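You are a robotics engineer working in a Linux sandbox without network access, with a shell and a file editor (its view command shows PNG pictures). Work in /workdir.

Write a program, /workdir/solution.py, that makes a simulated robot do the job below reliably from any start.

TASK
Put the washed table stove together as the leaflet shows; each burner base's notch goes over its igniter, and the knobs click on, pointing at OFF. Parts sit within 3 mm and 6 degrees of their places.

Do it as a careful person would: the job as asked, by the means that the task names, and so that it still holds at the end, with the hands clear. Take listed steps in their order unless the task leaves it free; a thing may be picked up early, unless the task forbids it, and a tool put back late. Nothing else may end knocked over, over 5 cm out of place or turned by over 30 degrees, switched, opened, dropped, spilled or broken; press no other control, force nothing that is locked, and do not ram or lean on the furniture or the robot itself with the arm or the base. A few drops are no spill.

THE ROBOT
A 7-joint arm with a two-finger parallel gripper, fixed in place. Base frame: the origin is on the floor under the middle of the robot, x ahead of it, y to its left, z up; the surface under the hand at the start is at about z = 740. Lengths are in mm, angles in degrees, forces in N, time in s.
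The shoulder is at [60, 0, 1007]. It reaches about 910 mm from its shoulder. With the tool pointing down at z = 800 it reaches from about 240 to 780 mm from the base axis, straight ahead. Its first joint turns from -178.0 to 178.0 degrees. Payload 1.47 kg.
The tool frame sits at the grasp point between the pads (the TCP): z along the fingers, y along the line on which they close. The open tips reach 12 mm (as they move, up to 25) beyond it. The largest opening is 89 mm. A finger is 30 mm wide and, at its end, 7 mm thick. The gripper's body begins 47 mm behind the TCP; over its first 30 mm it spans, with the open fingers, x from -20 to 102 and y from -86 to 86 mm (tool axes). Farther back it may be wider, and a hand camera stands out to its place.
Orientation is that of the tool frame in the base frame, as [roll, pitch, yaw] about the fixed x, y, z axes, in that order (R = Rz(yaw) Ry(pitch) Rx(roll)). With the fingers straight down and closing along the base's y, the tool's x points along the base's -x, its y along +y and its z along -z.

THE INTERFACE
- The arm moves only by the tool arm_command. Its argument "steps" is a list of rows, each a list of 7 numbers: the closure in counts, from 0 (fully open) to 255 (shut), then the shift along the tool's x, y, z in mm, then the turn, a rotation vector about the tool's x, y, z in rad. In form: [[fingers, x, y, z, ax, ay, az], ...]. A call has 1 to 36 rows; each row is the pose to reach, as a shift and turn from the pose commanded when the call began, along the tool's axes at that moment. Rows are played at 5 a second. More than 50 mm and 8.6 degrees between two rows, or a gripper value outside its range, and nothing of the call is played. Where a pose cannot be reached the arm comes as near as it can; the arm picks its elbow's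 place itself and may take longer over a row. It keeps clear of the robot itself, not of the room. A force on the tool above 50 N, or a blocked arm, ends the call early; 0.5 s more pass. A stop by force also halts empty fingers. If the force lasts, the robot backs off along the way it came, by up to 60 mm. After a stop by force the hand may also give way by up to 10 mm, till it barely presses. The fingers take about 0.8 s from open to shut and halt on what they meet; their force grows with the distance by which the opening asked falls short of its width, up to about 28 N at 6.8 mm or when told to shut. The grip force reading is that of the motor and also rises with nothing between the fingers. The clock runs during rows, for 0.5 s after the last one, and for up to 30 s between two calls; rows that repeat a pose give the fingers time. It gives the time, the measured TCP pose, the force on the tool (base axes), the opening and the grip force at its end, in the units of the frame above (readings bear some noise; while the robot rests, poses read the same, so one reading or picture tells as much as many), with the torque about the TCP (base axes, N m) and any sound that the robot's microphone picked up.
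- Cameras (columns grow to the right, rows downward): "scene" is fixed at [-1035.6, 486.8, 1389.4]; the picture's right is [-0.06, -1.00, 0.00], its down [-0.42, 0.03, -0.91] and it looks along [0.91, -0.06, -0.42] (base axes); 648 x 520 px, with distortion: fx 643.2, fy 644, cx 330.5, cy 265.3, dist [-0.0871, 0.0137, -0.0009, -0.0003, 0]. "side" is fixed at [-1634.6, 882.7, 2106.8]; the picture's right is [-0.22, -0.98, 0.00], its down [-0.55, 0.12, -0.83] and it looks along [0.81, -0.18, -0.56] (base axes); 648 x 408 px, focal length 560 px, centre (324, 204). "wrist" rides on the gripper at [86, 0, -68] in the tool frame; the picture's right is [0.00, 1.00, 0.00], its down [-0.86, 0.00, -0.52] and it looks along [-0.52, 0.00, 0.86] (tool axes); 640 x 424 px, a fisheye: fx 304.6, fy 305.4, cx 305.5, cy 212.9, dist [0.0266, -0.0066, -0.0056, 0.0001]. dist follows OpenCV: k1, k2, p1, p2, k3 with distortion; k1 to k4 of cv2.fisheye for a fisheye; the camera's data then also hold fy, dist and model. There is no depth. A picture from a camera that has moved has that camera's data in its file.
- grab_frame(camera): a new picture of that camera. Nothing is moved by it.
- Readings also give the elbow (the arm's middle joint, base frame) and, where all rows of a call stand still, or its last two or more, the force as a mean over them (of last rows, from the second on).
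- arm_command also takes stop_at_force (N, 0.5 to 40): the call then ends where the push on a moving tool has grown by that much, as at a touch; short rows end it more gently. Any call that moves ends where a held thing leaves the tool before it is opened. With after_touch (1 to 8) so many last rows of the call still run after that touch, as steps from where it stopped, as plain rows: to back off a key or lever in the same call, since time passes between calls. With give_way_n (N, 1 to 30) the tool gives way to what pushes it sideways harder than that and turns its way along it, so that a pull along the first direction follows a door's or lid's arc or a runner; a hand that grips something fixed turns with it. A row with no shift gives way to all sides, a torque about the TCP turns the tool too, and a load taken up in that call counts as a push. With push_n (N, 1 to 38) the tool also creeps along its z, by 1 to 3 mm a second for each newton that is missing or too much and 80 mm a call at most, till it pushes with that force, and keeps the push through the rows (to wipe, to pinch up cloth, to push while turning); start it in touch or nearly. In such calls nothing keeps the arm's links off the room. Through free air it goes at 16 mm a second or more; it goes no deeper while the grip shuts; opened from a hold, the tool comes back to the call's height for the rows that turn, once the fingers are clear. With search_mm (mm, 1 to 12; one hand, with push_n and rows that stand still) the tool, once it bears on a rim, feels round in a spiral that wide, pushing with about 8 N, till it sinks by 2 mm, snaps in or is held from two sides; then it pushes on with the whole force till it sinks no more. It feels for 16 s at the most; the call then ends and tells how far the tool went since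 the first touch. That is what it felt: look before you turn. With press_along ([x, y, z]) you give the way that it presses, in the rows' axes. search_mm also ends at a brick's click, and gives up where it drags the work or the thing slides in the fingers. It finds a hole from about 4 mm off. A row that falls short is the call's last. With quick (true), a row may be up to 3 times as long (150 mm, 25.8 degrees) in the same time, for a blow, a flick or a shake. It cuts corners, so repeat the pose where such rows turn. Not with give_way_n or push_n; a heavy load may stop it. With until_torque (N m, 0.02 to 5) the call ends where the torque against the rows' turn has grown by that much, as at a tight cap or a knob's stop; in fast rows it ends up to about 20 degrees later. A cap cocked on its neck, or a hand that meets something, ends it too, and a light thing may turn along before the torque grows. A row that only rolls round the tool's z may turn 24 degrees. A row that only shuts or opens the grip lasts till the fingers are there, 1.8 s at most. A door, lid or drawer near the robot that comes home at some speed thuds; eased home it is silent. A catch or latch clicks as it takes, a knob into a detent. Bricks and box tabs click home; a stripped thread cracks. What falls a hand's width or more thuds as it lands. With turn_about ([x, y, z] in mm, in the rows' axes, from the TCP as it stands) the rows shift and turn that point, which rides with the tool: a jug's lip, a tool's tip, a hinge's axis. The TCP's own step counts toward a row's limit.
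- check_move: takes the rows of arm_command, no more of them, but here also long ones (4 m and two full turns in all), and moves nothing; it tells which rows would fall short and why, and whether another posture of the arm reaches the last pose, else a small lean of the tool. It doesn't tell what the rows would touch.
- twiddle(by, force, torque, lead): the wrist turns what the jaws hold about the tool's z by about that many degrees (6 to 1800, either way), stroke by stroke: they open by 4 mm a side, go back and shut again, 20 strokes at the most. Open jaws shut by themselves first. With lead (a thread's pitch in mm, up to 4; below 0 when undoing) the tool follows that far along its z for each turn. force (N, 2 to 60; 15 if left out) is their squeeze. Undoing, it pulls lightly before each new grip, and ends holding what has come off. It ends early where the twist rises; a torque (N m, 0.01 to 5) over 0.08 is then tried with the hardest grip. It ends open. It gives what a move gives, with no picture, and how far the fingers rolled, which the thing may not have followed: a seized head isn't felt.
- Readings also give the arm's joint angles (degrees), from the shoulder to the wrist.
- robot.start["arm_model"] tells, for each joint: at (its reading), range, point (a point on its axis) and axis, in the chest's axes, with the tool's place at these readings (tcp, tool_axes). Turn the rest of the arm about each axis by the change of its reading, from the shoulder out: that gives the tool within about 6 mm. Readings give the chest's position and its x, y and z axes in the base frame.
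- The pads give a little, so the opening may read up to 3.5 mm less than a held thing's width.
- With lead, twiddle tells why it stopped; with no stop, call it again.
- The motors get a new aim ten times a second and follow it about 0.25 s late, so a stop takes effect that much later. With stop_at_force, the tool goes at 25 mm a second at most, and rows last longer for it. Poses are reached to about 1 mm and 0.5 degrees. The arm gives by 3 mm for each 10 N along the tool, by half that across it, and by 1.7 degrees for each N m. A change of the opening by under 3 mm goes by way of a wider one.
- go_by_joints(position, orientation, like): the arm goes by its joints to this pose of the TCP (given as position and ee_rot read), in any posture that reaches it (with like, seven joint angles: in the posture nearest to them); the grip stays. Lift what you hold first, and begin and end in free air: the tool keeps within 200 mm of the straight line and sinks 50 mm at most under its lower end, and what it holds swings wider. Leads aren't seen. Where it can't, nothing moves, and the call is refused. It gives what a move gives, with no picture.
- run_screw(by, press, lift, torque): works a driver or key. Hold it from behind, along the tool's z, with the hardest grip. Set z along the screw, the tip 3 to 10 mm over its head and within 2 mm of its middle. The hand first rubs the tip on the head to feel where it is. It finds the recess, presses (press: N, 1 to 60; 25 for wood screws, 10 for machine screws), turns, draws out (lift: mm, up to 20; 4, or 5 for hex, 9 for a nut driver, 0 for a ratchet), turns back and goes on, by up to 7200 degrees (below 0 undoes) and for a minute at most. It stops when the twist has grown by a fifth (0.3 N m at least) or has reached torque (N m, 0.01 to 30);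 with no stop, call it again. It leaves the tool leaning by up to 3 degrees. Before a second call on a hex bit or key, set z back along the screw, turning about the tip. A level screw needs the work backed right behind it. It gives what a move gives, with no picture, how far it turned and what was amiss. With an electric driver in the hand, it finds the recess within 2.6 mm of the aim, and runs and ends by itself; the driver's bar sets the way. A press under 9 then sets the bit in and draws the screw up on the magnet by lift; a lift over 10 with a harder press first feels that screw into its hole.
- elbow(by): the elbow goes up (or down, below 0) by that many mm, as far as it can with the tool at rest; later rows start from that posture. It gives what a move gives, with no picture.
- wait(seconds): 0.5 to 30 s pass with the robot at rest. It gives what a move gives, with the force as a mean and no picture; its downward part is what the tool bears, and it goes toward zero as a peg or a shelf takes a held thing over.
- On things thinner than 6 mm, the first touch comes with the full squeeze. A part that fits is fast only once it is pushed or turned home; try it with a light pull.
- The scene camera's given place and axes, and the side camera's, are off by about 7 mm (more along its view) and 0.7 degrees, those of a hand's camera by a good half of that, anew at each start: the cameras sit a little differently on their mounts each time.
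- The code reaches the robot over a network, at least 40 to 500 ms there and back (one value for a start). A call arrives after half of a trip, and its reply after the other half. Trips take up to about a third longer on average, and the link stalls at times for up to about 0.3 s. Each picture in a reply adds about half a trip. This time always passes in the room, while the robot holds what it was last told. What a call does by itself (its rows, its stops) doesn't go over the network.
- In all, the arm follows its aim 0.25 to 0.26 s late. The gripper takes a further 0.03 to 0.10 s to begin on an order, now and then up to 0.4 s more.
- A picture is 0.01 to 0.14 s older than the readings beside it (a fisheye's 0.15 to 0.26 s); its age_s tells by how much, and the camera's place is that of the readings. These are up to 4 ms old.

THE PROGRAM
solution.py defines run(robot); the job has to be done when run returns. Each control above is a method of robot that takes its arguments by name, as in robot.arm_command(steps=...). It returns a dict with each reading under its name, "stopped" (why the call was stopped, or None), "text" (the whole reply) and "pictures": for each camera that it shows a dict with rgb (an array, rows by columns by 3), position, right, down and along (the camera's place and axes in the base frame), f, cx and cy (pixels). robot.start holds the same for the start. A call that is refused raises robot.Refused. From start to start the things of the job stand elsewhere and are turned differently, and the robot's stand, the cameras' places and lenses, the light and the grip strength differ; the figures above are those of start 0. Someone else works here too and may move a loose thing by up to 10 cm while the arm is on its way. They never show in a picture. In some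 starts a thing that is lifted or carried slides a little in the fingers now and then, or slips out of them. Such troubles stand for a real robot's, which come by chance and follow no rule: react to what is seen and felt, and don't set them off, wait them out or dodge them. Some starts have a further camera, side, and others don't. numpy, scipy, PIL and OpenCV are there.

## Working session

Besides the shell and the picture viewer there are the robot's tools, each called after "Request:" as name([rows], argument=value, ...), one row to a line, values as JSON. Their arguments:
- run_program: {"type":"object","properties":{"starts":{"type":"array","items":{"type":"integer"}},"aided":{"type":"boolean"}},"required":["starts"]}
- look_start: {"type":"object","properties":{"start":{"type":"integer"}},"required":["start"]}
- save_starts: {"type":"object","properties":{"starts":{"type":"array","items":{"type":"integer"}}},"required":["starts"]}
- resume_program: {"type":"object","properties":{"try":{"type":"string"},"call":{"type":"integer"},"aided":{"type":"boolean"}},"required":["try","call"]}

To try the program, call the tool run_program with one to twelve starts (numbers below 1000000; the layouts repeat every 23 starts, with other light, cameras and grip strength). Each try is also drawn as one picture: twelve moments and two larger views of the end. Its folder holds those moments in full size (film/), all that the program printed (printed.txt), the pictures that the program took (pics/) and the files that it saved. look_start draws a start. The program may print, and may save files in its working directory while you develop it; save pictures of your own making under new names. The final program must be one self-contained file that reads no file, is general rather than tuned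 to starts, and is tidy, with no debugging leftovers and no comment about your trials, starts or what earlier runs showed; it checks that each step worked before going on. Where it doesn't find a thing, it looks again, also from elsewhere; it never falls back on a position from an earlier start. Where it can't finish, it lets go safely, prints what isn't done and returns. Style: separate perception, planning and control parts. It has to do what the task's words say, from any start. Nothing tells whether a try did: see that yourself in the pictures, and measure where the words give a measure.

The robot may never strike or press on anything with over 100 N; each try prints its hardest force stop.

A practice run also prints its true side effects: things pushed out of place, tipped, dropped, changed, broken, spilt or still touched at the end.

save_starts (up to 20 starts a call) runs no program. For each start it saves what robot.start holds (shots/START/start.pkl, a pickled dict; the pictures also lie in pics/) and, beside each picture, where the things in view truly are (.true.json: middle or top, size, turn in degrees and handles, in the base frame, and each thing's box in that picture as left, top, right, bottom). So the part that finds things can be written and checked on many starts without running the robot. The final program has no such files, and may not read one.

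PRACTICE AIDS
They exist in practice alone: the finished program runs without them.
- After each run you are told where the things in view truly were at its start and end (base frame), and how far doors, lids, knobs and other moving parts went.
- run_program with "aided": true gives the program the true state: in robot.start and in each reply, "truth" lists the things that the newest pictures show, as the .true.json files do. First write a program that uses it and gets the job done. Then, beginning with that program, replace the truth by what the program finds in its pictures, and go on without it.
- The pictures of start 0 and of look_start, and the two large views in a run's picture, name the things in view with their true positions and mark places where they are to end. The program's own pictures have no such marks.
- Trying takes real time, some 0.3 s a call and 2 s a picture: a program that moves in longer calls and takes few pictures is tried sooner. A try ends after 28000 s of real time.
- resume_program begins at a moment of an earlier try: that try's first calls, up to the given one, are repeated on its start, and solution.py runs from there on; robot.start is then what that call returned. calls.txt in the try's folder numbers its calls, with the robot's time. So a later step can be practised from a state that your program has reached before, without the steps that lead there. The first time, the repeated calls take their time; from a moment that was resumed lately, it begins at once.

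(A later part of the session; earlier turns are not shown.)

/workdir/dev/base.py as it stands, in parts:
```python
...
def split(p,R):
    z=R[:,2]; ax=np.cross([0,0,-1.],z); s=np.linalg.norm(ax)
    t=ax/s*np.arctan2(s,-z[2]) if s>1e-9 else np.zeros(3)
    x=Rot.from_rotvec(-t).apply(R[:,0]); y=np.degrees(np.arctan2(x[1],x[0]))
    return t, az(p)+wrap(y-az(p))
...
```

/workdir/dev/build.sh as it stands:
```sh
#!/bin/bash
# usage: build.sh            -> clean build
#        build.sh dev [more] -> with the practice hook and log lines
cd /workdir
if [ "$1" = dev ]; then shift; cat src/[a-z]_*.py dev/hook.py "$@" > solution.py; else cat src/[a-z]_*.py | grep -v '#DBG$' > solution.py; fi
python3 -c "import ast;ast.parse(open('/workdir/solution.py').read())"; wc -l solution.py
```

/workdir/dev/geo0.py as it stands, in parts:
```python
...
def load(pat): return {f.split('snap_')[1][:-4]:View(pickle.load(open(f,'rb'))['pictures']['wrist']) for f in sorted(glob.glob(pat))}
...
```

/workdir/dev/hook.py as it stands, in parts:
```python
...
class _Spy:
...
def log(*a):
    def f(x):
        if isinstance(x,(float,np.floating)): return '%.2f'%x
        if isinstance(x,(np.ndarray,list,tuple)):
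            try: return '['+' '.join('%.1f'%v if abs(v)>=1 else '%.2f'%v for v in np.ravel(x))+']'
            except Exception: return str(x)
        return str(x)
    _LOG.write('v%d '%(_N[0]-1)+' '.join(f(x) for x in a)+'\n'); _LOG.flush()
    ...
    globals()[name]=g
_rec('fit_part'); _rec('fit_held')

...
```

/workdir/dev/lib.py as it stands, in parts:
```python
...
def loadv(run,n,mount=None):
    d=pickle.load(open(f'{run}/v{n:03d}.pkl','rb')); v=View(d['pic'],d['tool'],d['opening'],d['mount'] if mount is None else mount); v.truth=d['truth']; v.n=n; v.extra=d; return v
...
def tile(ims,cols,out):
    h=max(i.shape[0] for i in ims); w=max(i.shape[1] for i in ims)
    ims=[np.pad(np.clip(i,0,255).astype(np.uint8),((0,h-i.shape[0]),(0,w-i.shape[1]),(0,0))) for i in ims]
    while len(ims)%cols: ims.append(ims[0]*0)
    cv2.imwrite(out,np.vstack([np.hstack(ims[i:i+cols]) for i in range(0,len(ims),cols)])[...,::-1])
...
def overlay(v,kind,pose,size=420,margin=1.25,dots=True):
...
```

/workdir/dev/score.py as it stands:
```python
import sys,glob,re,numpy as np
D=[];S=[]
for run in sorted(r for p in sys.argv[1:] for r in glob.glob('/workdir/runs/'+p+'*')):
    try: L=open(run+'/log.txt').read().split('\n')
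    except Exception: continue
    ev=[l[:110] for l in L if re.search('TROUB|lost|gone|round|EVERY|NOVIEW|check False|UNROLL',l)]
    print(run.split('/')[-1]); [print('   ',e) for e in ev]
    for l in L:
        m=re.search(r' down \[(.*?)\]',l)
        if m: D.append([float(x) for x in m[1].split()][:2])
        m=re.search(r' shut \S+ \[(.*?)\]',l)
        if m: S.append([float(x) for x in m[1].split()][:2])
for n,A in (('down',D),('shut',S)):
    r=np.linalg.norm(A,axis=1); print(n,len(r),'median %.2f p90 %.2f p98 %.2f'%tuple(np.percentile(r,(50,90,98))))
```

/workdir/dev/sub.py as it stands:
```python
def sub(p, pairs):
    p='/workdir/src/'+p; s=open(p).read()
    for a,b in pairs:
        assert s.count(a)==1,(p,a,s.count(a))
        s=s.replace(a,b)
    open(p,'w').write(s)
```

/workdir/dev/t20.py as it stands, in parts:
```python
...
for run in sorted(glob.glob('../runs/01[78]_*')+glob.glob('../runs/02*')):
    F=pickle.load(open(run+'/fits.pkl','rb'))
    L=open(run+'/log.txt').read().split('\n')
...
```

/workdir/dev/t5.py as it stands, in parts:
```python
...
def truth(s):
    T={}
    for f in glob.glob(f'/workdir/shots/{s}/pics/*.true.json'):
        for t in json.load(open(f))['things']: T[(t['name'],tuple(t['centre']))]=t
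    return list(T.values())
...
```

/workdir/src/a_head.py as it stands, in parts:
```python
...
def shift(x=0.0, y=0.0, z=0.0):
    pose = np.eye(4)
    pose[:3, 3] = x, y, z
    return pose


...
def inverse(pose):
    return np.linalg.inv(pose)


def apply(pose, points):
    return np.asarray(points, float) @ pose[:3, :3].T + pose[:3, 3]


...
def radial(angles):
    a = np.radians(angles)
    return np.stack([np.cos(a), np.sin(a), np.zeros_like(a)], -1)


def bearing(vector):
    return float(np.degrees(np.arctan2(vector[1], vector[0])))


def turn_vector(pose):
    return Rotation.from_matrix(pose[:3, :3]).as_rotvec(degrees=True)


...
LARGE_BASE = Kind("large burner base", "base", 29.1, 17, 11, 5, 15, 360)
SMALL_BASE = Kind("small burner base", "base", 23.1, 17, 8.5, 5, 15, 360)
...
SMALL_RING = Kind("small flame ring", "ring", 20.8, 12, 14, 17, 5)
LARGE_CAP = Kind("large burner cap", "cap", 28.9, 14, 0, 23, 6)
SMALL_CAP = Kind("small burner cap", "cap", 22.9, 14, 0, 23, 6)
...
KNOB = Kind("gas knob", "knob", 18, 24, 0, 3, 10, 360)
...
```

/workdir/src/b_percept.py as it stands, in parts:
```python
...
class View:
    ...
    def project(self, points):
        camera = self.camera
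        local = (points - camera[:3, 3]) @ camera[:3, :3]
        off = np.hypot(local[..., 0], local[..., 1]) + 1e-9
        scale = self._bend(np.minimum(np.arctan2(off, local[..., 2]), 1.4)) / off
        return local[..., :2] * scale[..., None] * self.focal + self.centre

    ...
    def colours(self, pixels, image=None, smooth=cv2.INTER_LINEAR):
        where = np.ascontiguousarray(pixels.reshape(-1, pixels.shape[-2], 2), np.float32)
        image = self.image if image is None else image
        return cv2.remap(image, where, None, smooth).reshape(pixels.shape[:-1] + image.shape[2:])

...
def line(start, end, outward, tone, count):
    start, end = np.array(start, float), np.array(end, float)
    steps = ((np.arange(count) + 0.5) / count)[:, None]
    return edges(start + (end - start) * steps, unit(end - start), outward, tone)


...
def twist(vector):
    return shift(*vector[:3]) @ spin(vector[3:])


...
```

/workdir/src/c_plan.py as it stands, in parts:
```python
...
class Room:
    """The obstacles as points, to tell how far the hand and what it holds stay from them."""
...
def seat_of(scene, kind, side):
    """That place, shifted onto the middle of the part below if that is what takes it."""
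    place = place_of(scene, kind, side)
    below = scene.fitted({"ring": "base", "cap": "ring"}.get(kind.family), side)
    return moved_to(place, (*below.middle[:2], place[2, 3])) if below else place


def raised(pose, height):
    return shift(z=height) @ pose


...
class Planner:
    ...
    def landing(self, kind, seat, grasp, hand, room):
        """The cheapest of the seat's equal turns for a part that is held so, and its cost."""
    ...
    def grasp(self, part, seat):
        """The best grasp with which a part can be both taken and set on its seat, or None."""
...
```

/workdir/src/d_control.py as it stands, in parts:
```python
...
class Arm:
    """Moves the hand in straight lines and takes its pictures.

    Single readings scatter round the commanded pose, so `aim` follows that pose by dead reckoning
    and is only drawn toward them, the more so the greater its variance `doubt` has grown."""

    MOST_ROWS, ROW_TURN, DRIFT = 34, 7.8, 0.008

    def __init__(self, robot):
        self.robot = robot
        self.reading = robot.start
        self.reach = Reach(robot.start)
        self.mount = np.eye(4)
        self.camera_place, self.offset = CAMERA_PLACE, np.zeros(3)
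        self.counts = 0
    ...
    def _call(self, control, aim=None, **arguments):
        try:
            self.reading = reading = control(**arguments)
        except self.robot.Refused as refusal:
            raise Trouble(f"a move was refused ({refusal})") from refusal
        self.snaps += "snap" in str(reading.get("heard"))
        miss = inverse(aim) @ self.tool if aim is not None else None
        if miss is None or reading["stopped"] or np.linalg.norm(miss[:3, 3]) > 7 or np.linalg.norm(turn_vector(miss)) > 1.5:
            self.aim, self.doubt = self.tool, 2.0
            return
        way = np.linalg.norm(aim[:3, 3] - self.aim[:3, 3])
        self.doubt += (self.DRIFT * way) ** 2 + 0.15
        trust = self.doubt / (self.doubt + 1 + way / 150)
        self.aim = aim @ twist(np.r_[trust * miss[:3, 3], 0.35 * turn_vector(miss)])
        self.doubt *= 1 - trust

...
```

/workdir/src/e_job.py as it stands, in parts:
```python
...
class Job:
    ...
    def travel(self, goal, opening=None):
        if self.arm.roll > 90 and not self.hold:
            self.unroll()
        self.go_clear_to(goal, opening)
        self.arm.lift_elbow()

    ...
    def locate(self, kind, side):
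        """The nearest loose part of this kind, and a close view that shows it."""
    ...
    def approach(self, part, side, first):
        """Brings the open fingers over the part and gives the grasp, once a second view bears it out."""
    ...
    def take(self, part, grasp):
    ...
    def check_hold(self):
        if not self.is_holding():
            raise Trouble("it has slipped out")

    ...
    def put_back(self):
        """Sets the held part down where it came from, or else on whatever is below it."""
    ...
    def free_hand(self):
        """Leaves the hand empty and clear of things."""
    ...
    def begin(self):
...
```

```bash
cd /workdir; python3 dev/score.py 024; cd dev; cat > t21.py <<'E'
from lib import *
M=[pickle.load(open(r+'/moves.pkl','rb')) for r in sorted(glob.glob('../runs/024_*'))]
def sim(drift,q,r0,rl,rot,fixed=None):
    E=[];E2=[]
    for mv in M:
        aim=None
        for before,goal,tool,after,stopped,oor,k in mv:
            if goal is None or aim is None or stopped or oor or 'push_n' in k or 'by' in k:
                aim,d=tool,2.0; since=0; continue
            step=inverse(before)@goal; new=aim@step; miss=inverse(new)@tool; way=np.linalg.norm(step[:3,3])
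            if np.linalg.norm(miss[:3,3])>12: aim,d=tool,2.0; continue
            if 'stop_at_force' in k or (way<1 and k['steps']==3): E.append(np.linalg.norm(miss[:2,3]))
            d+=(drift*way)**2+q; g=d/(d+r0+way*rl) if fixed is None else fixed; d*=1-g
            if fixed and np.linalg.norm(miss[:3,3])>3.5: g=1
            aim=new@twist(np.r_[g*miss[:3,3],rot*turn_vector(miss)])
    return np.sqrt(np.mean(np.square(E))).round(3),np.percentile(E,(50,90,98)).round(2),len(E)
print('old',sim(0,0,1,0,.35,.35))
for a in ((.008,.15,1,1/150,.35),(.008,.15,1,1/150,.15),(.008,.15,1,1/150,.6),(.004,.15,1,1/150,.35),(.004,.15,1,1/50,.35),(.008,.5,1,1/150,.35),(.008,.05,1,1/150,.35),(.008,.15,1,1/30,.35),(.015,.15,1,1/30,.35)): print(a,sim(*a))
E
python3 t21.py
```

```text
024_start31
    v40  TROUBLE the arm was stopped in row 9: the held thing left the tool; the commanded pose is now the measure
    v40  lost at [-98.3 -0.59 38.0] from [-132.3 -195.6 -66.0]
    v41  round [('large flame ring', np.float64(1.0), 'err(0.1 -1.5 -1.3 y0 t7.5/9)')]
    v42  round []
    v43  round []
    v44  round []
    v53  TROUBLE it has slipped out
    v53  lost at [257.7 16.8 -42.8] from [259.1 16.3 -58.0]
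    v54  round [('small flame ring', np.float64(0.99), 'err(0.1 -1.5 1.8 y0 t5.1/0)')]
    v57  TROUBLE the arm was stopped in row 8: the held thing left the tool; the commanded pose is now the measure
    v57  lost at [204.3 12.6 38.5] from [257.8 18.0 -58.0]
    v58  round [('small flame ring', np.float64(0.93), 'err(-0.3 -1.2 3.8 y-0 t1.1/180)')]
    v95  UNROLL [-78.9 23.6 -2.2 63.9 0.80 92.5 -0.50]
024_start53
    v74  UNROLL [60.8 23.8 -0.70 63.6 0.50 92.7 -0.40]
    v80  UNROLL [-29.8 23.6 -1.2 64.1 0.50 92.4 -0.10]
024_start56
024_start71
024_start80
    v80  UNROLL [11.0 23.6 0.30 64.1 -0.20 92.3 0.00]
024_start91
down 72 median 0.71 p90 1.42 p98 2.95
shut 75 median 0.91 p90 1.69 p98 2.35
old (np.float64(0.828), array([0.55, 1.28, 2.01]), 250)
(0.008, 0.15, 1, 0.006666666666666667, 0.35) (np.float64(0.818), array([0.56, 1.32, 1.9 ]), 250)
(0.008, 0.15, 1, 0.006666666666666667, 0.15) (np.float64(0.817), array([0.57, 1.33, 1.91]), 250)
(0.008, 0.15, 1, 0.006666666666666667, 0.6) (np.float64(0.819), array([0.57, 1.31, 1.91]), 250)
(0.004, 0.15, 1, 0.006666666666666667, 0.35) (np.float64(0.799), array([0.55, 1.28, 1.83]), 250)
(0.004, 0.15, 1, 0.02, 0.35) (np.float64(0.791), array([0.56, 1.28, 1.83]), 250)
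(0.008, 0.5, 1, 0.006666666666666667, 0.35) (np.float64(0.788), array([0.5 , 1.27, 1.97]), 250)
(0.008, 0.05, 1, 0.006666666666666667, 0.35) (np.float64(0.832), array([0.59, 1.31, 1.92]), 250)
(0.008, 0.15, 1, 0.03333333333333333, 0.35) (np.float64(0.814), array([0.58, 1.28, 1.96]), 250)
(0.015, 0.15, 1, 0.03333333333333333, 0.35) (np.float64(0.82), array([0.57, 1.35, 2.02]), 250)
```

```bash
cd /workdir; sed -n '/== small flame ring 1/,/== large burner cap/p' runs/024_start31/log.txt | cut -c1-150; cd dev; python3 - <<'E'
from lib import *
run='../runs/024_start31'; ims=[]
for n in (51,52,53,55,56,57,59,60,61,62,63,64):
    v=loadv(run,n); t=[t for t in v.truth if t['name']==SMALL_RING.name]
    if not t: continue
    t=t[0]; print(n,t['centre'],t['tilt'])
    ims.append(overlay(v,SMALL_RING,shift(*t['centre'])@shift(z=-6),300,1.4,False))
tile(ims,4,'../pics/show.png')
v=loadv(run,len(glob.glob(run+'/v*.pkl'))-1); print([(t['name'],t['tilt']) for t in v.truth]); print(v.truth[1])
E
```

```text
v50 == small flame ring 1 293.20 13
v51  first err(0.1 -0.9 1.1 y-0 t5.9/0) 1.00
v52  second err(-0.1 -0.8 0.0 y-0 t0.0/0) 0.87 1.00 z 8.01 cost 0.00 14 wind -39.23
v52  shut 41.70 [-0.10 -1.1 -1.1] [0.13 0.15 0.71]
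v53  closed rel(-0.67 -0.89 -0.14 | -0.4 0.2 0.0 s0.72 v0.84)
v53  TROUBLE it has slipped out
v53  lost at [257.7 16.8 -42.8] from [259.1 16.3 -58.0]
v54  round [('small flame ring', np.float64(0.99), 'err(0.1 -1.5 1.8 y0 t5.1/0)')]
v54 == small flame ring 1 317.70 13
v55  first err(-0.0 -1.2 0.7 y0 t7.1/0) 1.00
v56  second err(0.1 -1.1 0.0 y0 t0.0/0) 0.88 1.00 z 8.01 cost 0.00 14 wind -69.09
v56  shut 41.90 [-0.40 -0.58 0.14] [-0.01 -0.14 0.19]
v57  closed rel(-0.46 -0.49 -0.07 | -0.0 0.3 0.0 s0.76 v0.85)
v57  TROUBLE the arm was stopped in row 8: the held thing left the tool; the commanded pose is now the measured one
v57  lost at [204.3 12.6 38.5] from [257.8 18.0 -58.0]
v58  round [('small flame ring', np.float64(0.93), 'err(-0.3 -1.2 3.8 y-0 t1.1/180)')]
v58 == small flame ring 1 345.60 13
v59  first err(-0.1 -0.9 1.4 y-0 t7.8/180) 1.00
v60  second err(-0.2 -0.9 0.0 y-0 t0.0/180) 0.86 1.00 z 8.02 cost 0.00 14 wind -50.39
v60  shut 42.00 [0.12 0.44 0.15] [0.03 0.01 -0.16]
v61  closed rel(-0.23 0.11 -0.01 | -0.0 0.5 -0.0 s0.76 v0.85)
v62  hover rel(0.21 -0.43 0.20 | 0.2 -1.1 0.0 s0.77 v0.85) 42.00
v62  down [-0.60 -0.18 4.9] [-0.90 -0.10 0.20] {}
v62  wiggled [-0.60 0.14 -0.18]
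v62  centred [0.45 0.88 0.18]
v64  check True [0.70 -0.77 0.67] 0.75 -0.00 0.96 err(-0.2 -1.1 0.7 y0 t0.7/180)
v64 == large burner cap 0 386.60 13
51 [273.0, -611.0, 754.0] 0
52 [273.0, -611.0, 754.0] 0
53 [274.0, -611.0, 754.0] 0
55 [275.0, -611.0, 754.0] 0
56 [275.0, -611.0, 754.0] 0
57 [275.0, -612.0, 754.0] 0
59 [289.0, -613.0, 754.0] 180
60 [289.0, -613.0, 754.0] 180
61 [289.0, -613.0, 754.0] 180
62 [376.0, -485.0, 849.0] 179
63 [375.0, -486.0, 829.0] 180
64 [375.0, -486.0, 829.0] 180
[('table stove', 0), ('drip pan', 0), ('large burner base', 0), ('large flame ring', 0), ('large burner cap', 0), ('wire grate', 0), ('drip pan', 0), ('small burner base', 0), ('small flame ring', 180), ('small burner cap', 0), ('wire grate', 0), ('gas knob', 0), ('gas knob', 0), ('small burner board', 0), ('table stove leaflet', 0)]
{'name': 'drip pan', 'centre': [514.0, -346.0, 813.0], 'size': [119.0, 116.0, 14.0], 'yaw': -42.0, 'tilt': 0, 'foot_top_z': [806.0, 820.0]}
```

View /workdir/pics/show.png

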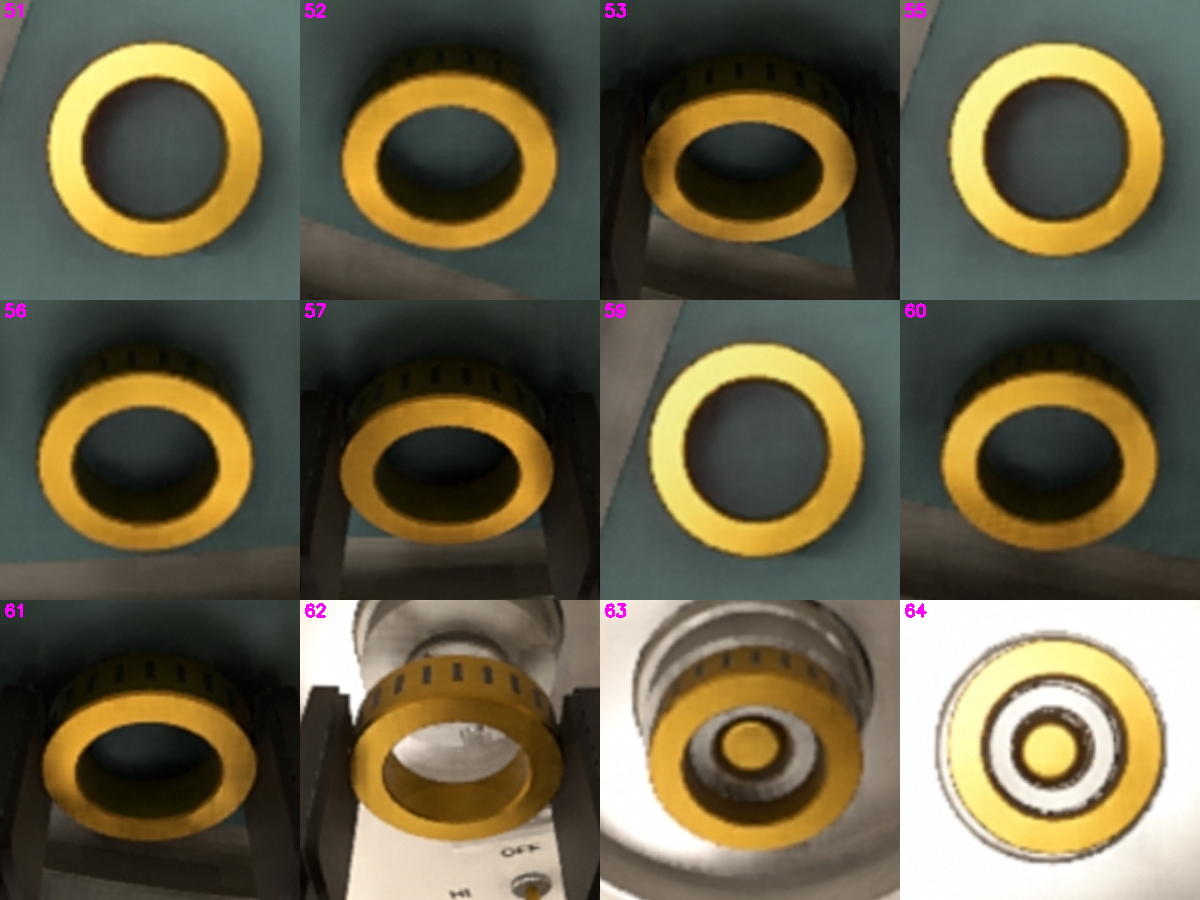

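```bash
cd /workdir/dev; cat > t22.py <<'E'
from lib import *
ims=[]
for run in sorted(glob.glob('../runs/024_*')):
    F=pickle.load(open(run+'/fits.pkl','rb'))
    hov=[int(l.split()[0][1:]) for l in open(run+'/log.txt') if ' hover ' in l]
    for n in hov:
        fs=[f for f in F if f[0]=='fit_held' and f[2]==[n] and f[1]==SMALL_RING.name]
        if not fs: continue
        v=loadv(run,n); k=SMALL_RING; pose=fs[0][4]; b=bearing(apply(inverse(pose),v.eye))
        zs=np.linspace(15,-3,145); P=k.radius*radial(b+np.linspace(-45,45,260))[None]+zs[:,None,None]*Z
        im=v.colours(v.project(apply(pose,P)),smooth=cv2.INTER_CUBIC); im=(im*200/np.percentile(im[30:115,:,0],90)).clip(0,255).astype(np.uint8).copy()
        for z in (0,6,12): cv2.line(im,(0,int((15-z)*8)),(25,int((15-z)*8)),(255,0,255),1)
        t=[t for t in v.truth if t['name']==k.name][0]
        cv2.putText(im,'%s t%d'%(run[-2:],t['tilt']),(30,14),0,0.5,(255,0,255),1); ims.append(im)
tile(ims,3,'../pics/show.png')
E
python3 t22.py; ls /workdir/pics | head -40
```

```text
lay.png
m.png
m2.png
m3.png
refresh.png
scenes0.png
scenes1.png
show.png
show5.png
wrists0.png
wrists1.png
```

View /workdir/pics/show.png

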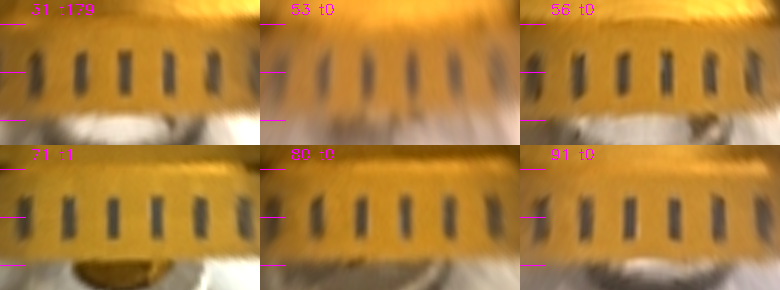

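```bash
cd /workdir/dev; python3 - <<'E'
from sub import sub
sub('d_control.py',[("34, 7.8, 0.008","34, 7.8, 0.004"),("** 2 + 0.15\n","** 2 + 0.3\n"),("way / 150","way / 50")])
E
cat > x_slip.py <<'E'

def run(robot):
    job=Job(robot); arm=job.arm; job.begin(); sc=job.scene
    kinds=[KNOB,SMALL_CAP,LARGE_CAP,SMALL_BASE,LARGE_BASE]; n=0; out=[]
    for i in range(45):
        if not kinds: break
        kind=kinds[i%len(kinds)]; side=0 if 'large' in kind.name else 1
        try:
            part,view=job.locate(kind,side)
            t=min([t for t in _TRUTH[0] if t['name']==kind.name],key=lambda t:np.linalg.norm(part.middle-t['centre']))
            if t['tilt']>45: kinds.remove(kind); continue
            job.planner.tried.clear(); job.take(part,job.approach(part,side,view)); job.missed.clear(); n+=1
            h=job.hold; seat=job.planner.landing(kind,seat_of(sc,kind,side),h.grasp,h.grasp.hand,Room(sc,part))[1]
            job.travel(raised(seat@h.hand,30)); job.check_hold(); job.put_back()
        except Trouble as e:
            held=job.hold is not None; z=arm.tool[2,3]; job.free_hand()
            print(i,kind.name,str(e)[:30],'z %.0f'%z,[(t['centre'],t['tilt']) for t in _TRUTH[0] if t['name']==kind.name])
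        except Stuck as e:
            print(i,e); kinds.remove(kind); job.missed.clear()
    print('carries',n)
E
cd ..; dev/build.sh dev dev/x_slip.py
```

```text
2064 solution.py
```

Request:
run_program(starts=[31,10], aided=true)

```text
start 31: the program ran to its end; ended at 1648 s after 737 calls; force stops 0; side effects: none; picture: runs/025_start31/film.png
truly, at the start (base frame, mm): table stove middle [431.0, -403.0, 783.0], turned -135.0 degrees; drip pan middle [658.0, -1.0, 755.0], turned -12.0 degrees; large burner base middle [579.0, -184.0, 756.0], turned -160.0 degrees; large flame ring middle [399.0, -184.0, 746.0], turned 108.0 degrees; large burner cap middle [699.0, -304.0, 755.0], turned -135.0 degrees; wire grate middle [764.0, -170.0, 773.0], turned -135.0 degrees; drip pan middle [52.0, -613.0, 755.0], turned 8.0 degrees; small burner base middle [213.0, -551.0, 756.0], turned -110.0 degrees; small flame ring middle [273.0, -611.0, 754.0], turned -135.0 degrees; small burner cap middle [332.0, -670.0, 755.0], turned -135.0 degrees; wire grate middle [203.0, -825.0, 770.0], turned -6.0 degrees; gas knob middle [518.0, -88.0, 760.0], turned 65.0 degrees; gas knob middle [187.0, -489.0, 760.0], turned -133.0 degrees
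truly, at the end (base frame, mm): table stove middle [431.0, -403.0, 783.0], turned -135.0 degrees; drip pan middle [658.0, -1.0, 755.0], turned -12.0 degrees; large burner base middle [582.0, -186.0, 756.0], turned -162.0 degrees; large flame ring middle [399.0, -184.0, 746.0], turned 108.0 degrees; large burner cap middle [702.0, -307.0, 755.0], turned -137.0 degrees; wire grate middle [764.0, -170.0, 773.0], turned -135.0 degrees; drip pan middle [52.0, -613.0, 755.0], turned 8.0 degrees; small burner base middle [214.0, -554.0, 756.0], turned -112.0 degrees; small flame ring middle [273.0, -611.0, 754.0], turned -135.0 degrees; small burner cap middle [331.0, -675.0, 755.0], turned -127.0 degrees; wire grate middle [203.0, -826.0, 770.0], turned -6.0 degrees; gas knob middle [518.0, -88.0, 760.0], turned 65.0 degrees; gas knob middle [185.0, -493.0, 760.0], turned -135.0 degrees; large burner board middle [679.0, -149.0, 744.0], turned -135.0 degrees; table stove leaflet middle [654.0, -617.0, 873.0], turned -127.0 degrees
14 large burner base the arm was stopped in row 4:  z 801 [([580.0, -184.0, 756.0], 0)]
carries 44

start 10: the program ran to its end; ended at 1861 s after 723 calls; force stops 0; side effects: none; picture: runs/025_start10/film.png
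truly, at the start (base frame, mm): table stove middle [539.0, 20.0, 783.0], turned -90.0 degrees; drip pan middle [397.0, 432.0, 755.0], turned 91.0 degrees; large burner base middle [450.0, 284.0, 756.0], turned 65.0 degrees; large flame ring middle [575.0, 279.0, 754.0], turned -90.0 degrees; large burner cap middle [659.0, 279.0, 755.0], turned -90.0 degrees; wire grate middle [611.0, 420.0, 773.0], turned -90.0 degrees; drip pan middle [410.0, -367.0, 755.0], turned -35.0 degrees; small burner base middle [482.0, -240.0, 756.0], turned -139.0 degrees; small flame ring middle [360.0, -107.0, 746.0], turned -89.0 degrees; small burner cap middle [763.0, -236.0, 747.0], turned -147.0 degrees; wire grate middle [645.0, -473.0, 771.0], turned -129.0 degrees; gas knob middle [359.0, 217.0, 752.0], turned -106.0 degrees; gas knob middle [380.0, -238.0, 760.0], turned -137.0 degrees; small burner board middle [535.0, -335.0, 744.0], turned -90.0 degrees
truly, at the end (base frame, mm): table stove middle [539.0, 20.0, 783.0], turned -90.0 degrees; drip pan middle [397.0, 432.0, 755.0], turned 91.0 degrees; large burner base middle [454.0, 286.0, 756.0], turned 62.0 degrees; large flame ring middle [575.0, 279.0, 754.0], turned -90.0 degrees; large burner cap middle [662.0, 284.0, 755.0], turned -87.0 degrees; wire grate middle [611.0, 420.0, 773.0], turned -90.0 degrees; drip pan middle [410.0, -367.0, 755.0], turned -35.0 degrees; small burner base middle [487.0, -238.0, 756.0], turned -140.0 degrees; small flame ring middle [360.0, -107.0, 746.0], turned -89.0 degrees; small burner cap middle [772.0, -232.0, 747.0], turned -139.0 degrees; wire grate middle [645.0, -473.0, 771.0], turned -129.0 degrees; gas knob middle [359.0, 217.0, 752.0], turned -106.0 degrees; gas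 knob middle [386.0, -237.0, 760.0], turned -140.0 degrees; large burner board middle [535.0, 375.0, 744.0], turned -90.0 degrees; table stove leaflet middle [821.0, 26.0, 873.0], turned -87.0 degrees
carries 45
```

```bash
cd /workdir; cat dev/build.sh; dev/build.sh; wc -l solution.py src/*.py; ls
```

```text
#!/bin/bash
# usage: build.sh            -> clean build
#        build.sh dev [more] -> with the practice hook and log lines
cd /workdir
if [ "$1" = dev ]; then shift; cat src/[a-z]_*.py dev/hook.py "$@" > solution.py; else cat src/[a-z]_*.py | grep -v '#DBG$' > solution.py; fi
python3 -c "import ast;ast.parse(open('/workdir/solution.py').read())"; wc -l solution.py
1959 solution.py
  1959 solution.py
   264 src/a_head.py
   708 src/b_percept.py
   353 src/c_plan.py
   152 src/d_control.py
   507 src/e_job.py
  3943 total
dev
pics
runs
shots
solution.py
src
start0
tab.py
```

```bash
cd /workdir; sed -n 1,420p solution.py
```

```text
"""Puts the table stove together: pans, burner bases, flame rings, caps, grates, knobs.

Perception fits outline models of the parts to the wrist camera's pictures, planning picks
views, grasps and paths that are in reach and clear, control moves the arm, and the job at
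the end ties them together. Lengths are in mm, angles in degrees, poses are 4 x 4 matrices.
"""
import itertools
from collections import Counter
from contextlib import suppress
from dataclasses import dataclass, field

import cv2
import numpy as np
from scipy.spatial.transform import Rotation

# ======================================================================================
# Geometry
# ======================================================================================

X, Y, Z = np.eye(3)


def shift(x=0.0, y=0.0, z=0.0):
    pose = np.eye(4)
    pose[:3, 3] = x, y, z
    return pose


def spin(vector):
    """The turn about a rotation vector that is given in degrees."""
    pose = np.eye(4)
    pose[:3, :3] = cv2.Rodrigues(np.radians(np.asarray(vector, float)))[0]
    return pose


def inverse(pose):
    return np.linalg.inv(pose)


def apply(pose, points):
    return np.asarray(points, float) @ pose[:3, :3].T + pose[:3, 3]


def wrap(angle, period=360.0):
    return (angle + period / 2) % period - period / 2


def unit(vectors):
    return vectors / (np.linalg.norm(vectors, axis=-1, keepdims=True) + 1e-12)


def radial(angles):
    a = np.radians(angles)
    return np.stack([np.cos(a), np.sin(a), np.zeros_like(a)], -1)


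def bearing(vector):
    return float(np.degrees(np.arctan2(vector[1], vector[0])))


def turn_vector(pose):
    return Rotation.from_matrix(pose[:3, :3]).as_rotvec(degrees=True)


def tilt_and_yaw(pose):
    """Splits an upright pose's turn into a level rotation vector and a turn about the vertical."""
    axis = np.cross(Z, pose[:3, 2])
    tilt = unit(axis) * np.degrees(np.arctan2(np.linalg.norm(axis), pose[2, 2]))
    return tilt, bearing((spin(-tilt) @ pose)[:3, 0])


def tilt_of(pose):
    return float(np.degrees(np.arccos(np.clip(pose[2, 2], -1, 1))))


def level_pose(point, yaw):
    return shift(*point) @ spin(Z * yaw)


def moved_to(pose, point):
    return shift(*(np.asarray(point) - pose[:3, 3])) @ pose


def apart(a, b):
    return float(np.linalg.norm(a[:2, 3] - b[:2, 3]))


def grid(xs, ys, z):
    x, y = np.meshgrid(xs, ys)
    return np.stack([x, y, np.full_like(x, z, dtype=float)], -1)


def box_corners(box):
    return np.array(list(itertools.product(*zip(*box))), float)


# ======================================================================================
# What the things and the hand measure
# ======================================================================================


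@dataclass(frozen=True)
class Kind:
    """A sort of part. Its frame is at the middle of its foot, x toward its notch or pointer."""
    name: str
    family: str
    radius: float
    height: float
    bore: float = 0.0
    seat: float = 0.0       # height of its foot over the stove's top, once in place
    lead_in: float = 0.0    # height over that seat at which it begins to engage
    period: float = 0.0     # the turn after which it looks the same; 0 if it is round


PAN = Kind("drip pan", "pan", 59.5, 14, 27.2, 0, 20)
LARGE_BASE = Kind("large burner base", "base", 29.1, 17, 11, 5, 15, 360)
SMALL_BASE = Kind("small burner base", "base", 23.1, 17, 8.5, 5, 15, 360)
LARGE_RING = Kind("large flame ring", "ring", 26.8, 12, 16.5, 17, 5)
SMALL_RING = Kind("small flame ring", "ring", 20.8, 12, 14, 17, 5)
LARGE_CAP = Kind("large burner cap", "cap", 28.9, 14, 0, 23, 6)
SMALL_CAP = Kind("small burner cap", "cap", 22.9, 14, 0, 23, 6)
GRATE = Kind("wire grate", "grate", 108, 50, 0, 0, 8, 90)
KNOB = Kind("gas knob", "knob", 18, 24, 0, 3, 10, 360)
KINDS = (PAN, LARGE_BASE, SMALL_BASE, LARGE_RING, SMALL_RING, LARGE_CAP, SMALL_CAP, GRATE, KNOB)

BASE_BODY, NOTCH_DEPTH, NOTCH_HALF = 12.2, 8.0, 3.7
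CAP_SPIGOT = 6.0
KNOB_SKIRT, KNOB_BAR, KNOB_STRIPE = 10.0, (17.0, 6.0), 25.0
PAN_LIP, PAN_PINCH = 7.0, 56.6
WIRE, GRATE_HALF, PRONG_HEIGHT, PRONG_TIP = 3.35, 74.0, 46.4, 34.0
GRATE_WIRES = np.array([apply(spin(Z * (45 + 90 * k)), ends) for k in range(4) for ends in (
    [(104.6, 0, 3.5), (0, 104.6, 3.5)],
    [(104.6, 0, 3.5), (97.5, 0, 40)],
    [(97.5, 0, 40), (86, 0, PRONG_HEIGHT)],
    [(86, 0, PRONG_HEIGHT), (PRONG_TIP, 0, PRONG_HEIGHT)])])

# The stove's frame lies in its top, midway between the jets: x to the small burner, y to OFF.
STOVE_HEIGHT, STOVE_X, STOVE_Y = 66.0, (-200.0, 200.0), (-146.0, 94.0)
BURNER_X, JET_RADII, STEM_Y = (-98.0, 98.0), (9.75, 7.27), -120.0
RIB_FACES, RIB_HEIGHT = np.array([-84.0, -78.0, 78.0, 84.0]), 5.0
BOARD_HEIGHT = 8.0
TABLE_GUESS = 740.0

TOOL_DOWN = np.diag([1.0, -1.0, -1.0, 1.0])
FULL_OPENING = 89.0
CAMERA_PLACE, CAMERA_SLANT = np.array([86.5, 0.0, -67.7]), 31.1


def tip_reach(opening):
    """How far the fingertips stand beyond the TCP; they swing on links of 55 mm."""
    return float(np.sqrt(55.0 ** 2 - (opening / 2 - 9.0) ** 2) - 30.0)


def finger_boxes(opening):
    """Boxes, as low and high corners in the tool frame, that enclose both fingers."""
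    tip, pad = tip_reach(opening), opening / 2
    boxes = []
    for half, thick, start, end in ((15, 7.5, 0, 14), (15, 13, 14, 30), (16, 21, 30, 46), (18, 36, 46, 75)):
        boxes.append([(-half, pad, tip - end), (half, pad + thick, tip - start)])
        boxes.append([(-half, -pad - thick, tip - end), (half, -pad, tip - start)])
    return np.array(boxes, float)


HAND_BOXES = np.array([[(-20, -86, -110), (20, 86, -47)],
                       [(0, -24, -125), (104, 24, -47)],
                       [(-45, -62, -290), (45, 62, -77)]], float)


def kind_cloud(kind):
    """Points on a part's surface, in its own frame."""
    if kind is GRATE:
        steps = np.linspace(0, 1, 24)[:, None, None]
        axes = (GRATE_WIRES[:, 0] * (1 - steps) + GRATE_WIRES[:, 1] * steps).reshape(-1, 3)
        return np.vstack([axes + WIRE * way for way in (X, -X, Y, -Y, Z)] + [axes - WIRE * Z])
    ring = radial(np.arange(0, 360, 5.0 if kind is PAN else 10.0))
    if kind is KNOB:
        bar = grid(np.linspace(-KNOB_BAR[0], KNOB_BAR[0], 6), (-KNOB_BAR[1], KNOB_BAR[1]), kind.height)
        return np.vstack([ring * kind.radius, ring * kind.radius + KNOB_SKIRT * Z, bar.reshape(-1, 3)])
    if kind is PAN:
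        return np.vstack([ring * kind.radius + kind.height * Z, ring * kind.radius + 4 * Z, ring * 42 + 3 * Z])
    shoulder = BASE_BODY if kind.family == "base" else kind.height
    foot = CAP_SPIGOT if kind.family == "cap" else 0
    return np.vstack([ring * kind.radius + foot * Z, ring * kind.radius + shoulder * Z,
                      ring * 15 + kind.height * Z, ring * 14])


CLOUDS = {kind: kind_cloud(kind) for kind in KINDS}


@dataclass(eq=False)
class Part:
    kind: Kind
    pose: np.ndarray
    support: float = 1.0
    side: int = None    # the burner that it has been put on

    @property
    def middle(self):
        return apply(self.pose, Z * self.kind.height / 2)


@dataclass(eq=False)
class Scene:
    """What is known of the table: the stove, the parts, and the boards that they dry on."""
    stove: np.ndarray
    white: np.ndarray = field(default_factory=lambda: np.ones(3))
    parts: list = field(default_factory=list)
    boards: np.ndarray = field(default_factory=lambda: np.zeros((0, 3)))

    @property
    def top(self):
        return self.stove[2, 3]

    @property
    def table(self):
        return self.top - STOVE_HEIGHT

    @property
    def back(self):
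        return bearing(self.stove[:3, 1])

    @property
    def loose(self):
        return [part for part in self.parts if part.side is None]

    @property
    def loose_kinds(self):
        done = Counter(part.kind for part in self.parts if part.side is not None)
        return [kind for kind in KINDS if done[kind] < (2 if kind in (PAN, GRATE, KNOB) else 1)]

    def at(self, x, y, z=0.0):
        return apply(self.stove, (x, y, z))

    def over_stove(self, points, margin=0.0):
        x, y, _ = np.moveaxis(apply(inverse(self.stove), points), -1, 0)
        return (np.abs(x) < STOVE_X[1] + margin) & (y > STOVE_Y[0] - margin) & (y < STOVE_Y[1] + margin)

    def hides(self, points, eye):
        """Which of the points the stove's body hides from an eye above it."""
        share = (self.top - points[..., 2:]) / np.maximum(eye[2] - points[..., 2:], 1.0)
        return (points[..., 2] < self.top - 20) & self.over_stove(points + share * (eye - points), 1.0)

    def fitted(self, family, side):
        """The part of this family that has been put on a burner, or None."""
        return next((part for part in self.parts if part.kind.family == family and part.side == side), None)

    def could_be_loose(self, seen):
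        """Whether a part could lie where it seems to, and is not one that has been put in place already."""
        x, y, z = apply(inverse(self.stove), seen.pose[:3, 3])
        if self.over_stove(seen.middle):
            fitted = filter(None, (self.fitted(seen.kind.family, side) for side in (0, 1)))
            return -5 < z < 55 and not any(apart(seen.pose, part.pose) < 12 for part in fitted)
        on_leaflet = abs(x) < 190 and y > 205
        return y > -260 and -20 < z + STOVE_HEIGHT < 30 and not on_leaflet

    def forget_loose(self, unwanted):
        self.parts = [part for part in self.parts if part.side is not None or not unwanted(part)]

    def move_stove(self, pose):
        for part in self.parts:
            if part.side is not None:
                part.pose = pose @ inverse(self.stove) @ part.pose
        self.stove = pose


# ======================================================================================
# Perception: pictures, outlines and their fit
# ======================================================================================

# An edge's tone is the change of red, green and blue that is expected across it, outward.
ANY_TONE = (0.0, 0.0, 0.0)
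OFF_STUD = (0.0, 0.0, 1.4)
OFF_BRASS = (-1.0, 0.0, 1.0)
OFF_DARK = (0.2, 0.8, 0.7)
OFF_LIGHT = (-0.6, -0.6, -0.5)


class View:
    """A picture of the wrist camera. `mount` is the shared correction of the camera's place."""

    def __init__(self, picture, tool, opening, mount):
        self.image = np.asarray(picture["rgb"], np.float32)
        u, _, v = np.linalg.svd(np.array([picture[k] for k in ("right", "down", "along")], float).T)
        self.given = shift(*picture["position"])
        self.given[:3, :3] = u @ v
        self.focal = np.array([picture["f"], picture.get("fy", picture["f"])], float)
        self.centre = np.array([picture["cx"], picture["cy"]], float)
        self.dist = np.array(picture.get("dist", np.zeros(4)), float)[:4]
        self.tool, self.opening, self.mount = tool, opening, mount
        self.clear = self._clear_of_fingers()
        self.scene = None

    @property
    def camera(self):
        return self.given @ self.mount

    @property
    def eye(self):
        return self.camera[:3, 3]

    def _bend(self, angle):
        a2, k = angle * angle, self.dist
        return angle * (1 + a2 * (k[0] + a2 * (k[1] + a2 * (k[2] + a2 * k[3]))))

    def project(self, points):
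        camera = self.camera
        local = (points - camera[:3, 3]) @ camera[:3, :3]
        off = np.hypot(local[..., 0], local[..., 1]) + 1e-9
        scale = self._bend(np.minimum(np.arctan2(off, local[..., 2]), 1.4)) / off
        return local[..., :2] * scale[..., None] * self.focal + self.centre

    def on_plane(self, pixels, z):
        """The points at the height z that these pixels show."""
        flat = (np.asarray(pixels, float) - self.centre) / self.focal
        angles = np.linspace(0, 1.4, 200)
        angle = np.interp(np.linalg.norm(flat, axis=-1), self._bend(angles), angles)[..., None]
        rays = np.concatenate([unit(flat) * np.sin(angle), np.cos(angle)], -1) @ self.camera[:3, :3].T
        return self.eye + rays * (z - self.eye[2]) / np.minimum(rays[..., 2:], -0.05)

    def _clear_of_fingers(self):
        mask = np.zeros(self.image.shape[:2], np.uint8)
        cv2.circle(mask, tuple(int(c) for c in self.centre), int(1.02 * self.focal[0]), 1, -1)
        mask[int(self.centre[1] + 0.6 * self.focal[1]):] = 0
        for box in finger_boxes(self.opening):
            hull = cv2.convexHull(self.project(apply(self.tool, box_corners(box))).round().astype(np.int32))
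            cv2.fillConvexPoly(mask, hull, 0)
        return cv2.erode(mask, np.ones((7, 7), np.uint8), borderValue=0)

    def colours(self, pixels, image=None, smooth=cv2.INTER_LINEAR):
        where = np.ascontiguousarray(pixels.reshape(-1, pixels.shape[-2], 2), np.float32)
        image = self.image if image is None else image
        return cv2.remap(image, where, None, smooth).reshape(pixels.shape[:-1] + image.shape[2:])

    def shows(self, pixels):
        return self.colours(pixels, self.clear, cv2.INTER_NEAREST) > 0

    def mm_per_pixel(self, point):
        return float(np.linalg.norm(point - self.eye) / self.focal[0])


def edges(points, along, outward, tone, across=0.0):
    """Rows of edge samples: the point, the edge's direction, the way out, the tone, and for
    the side of a wire or a stripe how far it is across to the other side."""
    columns = [np.broadcast_to(part, points.shape) for part in (points, along, outward, tone)]
    return np.hstack(columns + [np.full((len(points), 1), across)])


def circle(radius, z, tone, count=48, hole=False, gap=0.0):
    out = radial(np.linspace(gap, 360 - gap, count, endpoint=gap > 0))
    return edges(out * radius + z * Z, np.cross(Z, out), -out if hole else out, tone)


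def facing(samples, eye):
    """For each sample, the tangent of the angle by which the eye stands out over its side."""
    sight = eye - samples[:, :3]
    return (sight[:, :2] * samples[:, 6:8]).sum(1) / np.maximum(sight[:, 2], 1.0)


def drum(radius, foot, top, fillet, eye, tone, count=48, foot_fillet=0.0):
    """The silhouette of an upright cylinder with rounded edges."""
    samples = circle(radius, top, tone, count)
    slope = facing(samples, eye)
    angle, far = np.arctan(np.abs(slope)), slope <= 0
    inward = np.where(far, fillet, foot_fillet) * (1 - np.cos(angle))
    z = np.where(far, top - fillet * (1 - np.sin(angle)), foot + foot_fillet * (1 - np.sin(angle)))
    samples[:, :3] = samples[:, 6:9] * (radius - inward)[:, None] + Z * z[:, None]
    return samples


def line(start, end, outward, tone, count):
    start, end = np.array(start, float), np.array(end, float)
    steps = ((np.arange(count) + 0.5) / count)[:, None]
    return edges(start + (end - start) * steps, unit(end - start), outward, tone)


def wire(start, end, eye, count):
    axis = line(start, end, Z, OFF_DARK, count + 2)[1:-1]
    side = unit(np.cross(axis[:, 3:6], eye - axis[:, :3]))
    return np.vstack([edges(axis[:, :3] + way * WIRE, axis[:, 3:6], way, OFF_DARK, 2 * WIRE) for way in (side, -side)])


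def placed(samples, pose):
    turned = (samples[:, :9].reshape(-1, 3, 3) @ pose[:3, :3].T).reshape(-1, 9)
    turned[:, :3] += pose[:3, 3]
    return np.hstack([turned, samples[:, 9:]])


def pan_outline(kind, eye):
    outer = circle(kind.radius, kind.height, ANY_TONE)
    inner = circle(kind.radius - 2.2, kind.height + 0.2, ANY_TONE, hole=True)
    return np.vstack([circle(kind.bore, 2.1, ANY_TONE, 64, hole=True), outer, inner])


def base_outline(kind, eye):
    inner, outer = kind.radius - NOTCH_DEPTH, kind.radius - 1
    parts = [circle(kind.radius, BASE_BODY, ANY_TONE, 56, gap=14),
             circle(kind.bore, kind.height - 0.3, ANY_TONE, 32, hole=True),
             line((inner, -2.5, BASE_BODY), (inner, 2.5, BASE_BODY), X, ANY_TONE, 4)]
    for side in (-1, 1):
        y = side * NOTCH_HALF
        parts.append(line((inner + 1, y, BASE_BODY), (outer, y, BASE_BODY), -side * Y, ANY_TONE, 7))
    return np.vstack(parts)


def ring_outline(kind, eye):
    outer = circle(kind.radius, kind.height - 0.4, OFF_BRASS)
    inner = circle(kind.bore, kind.height - 0.4, OFF_BRASS, 40, hole=True)
    for samples in (outer, inner):
        samples[facing(samples, eye) > 0.05, 9:12] = ANY_TONE
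    foot = circle(kind.radius, 0.7, OFF_BRASS)
    return np.vstack([outer, inner, foot[facing(foot, eye) > 0.25]])


def cap_outline(kind, eye):
    rim = drum(kind.radius, CAP_SPIGOT, kind.height - 0.1, 1.5, eye, OFF_DARK, 72, 1.5)
    rim[facing(rim, eye) > 0.2, 9:12] = ANY_TONE
    return rim


def knob_outline(kind, eye):
```

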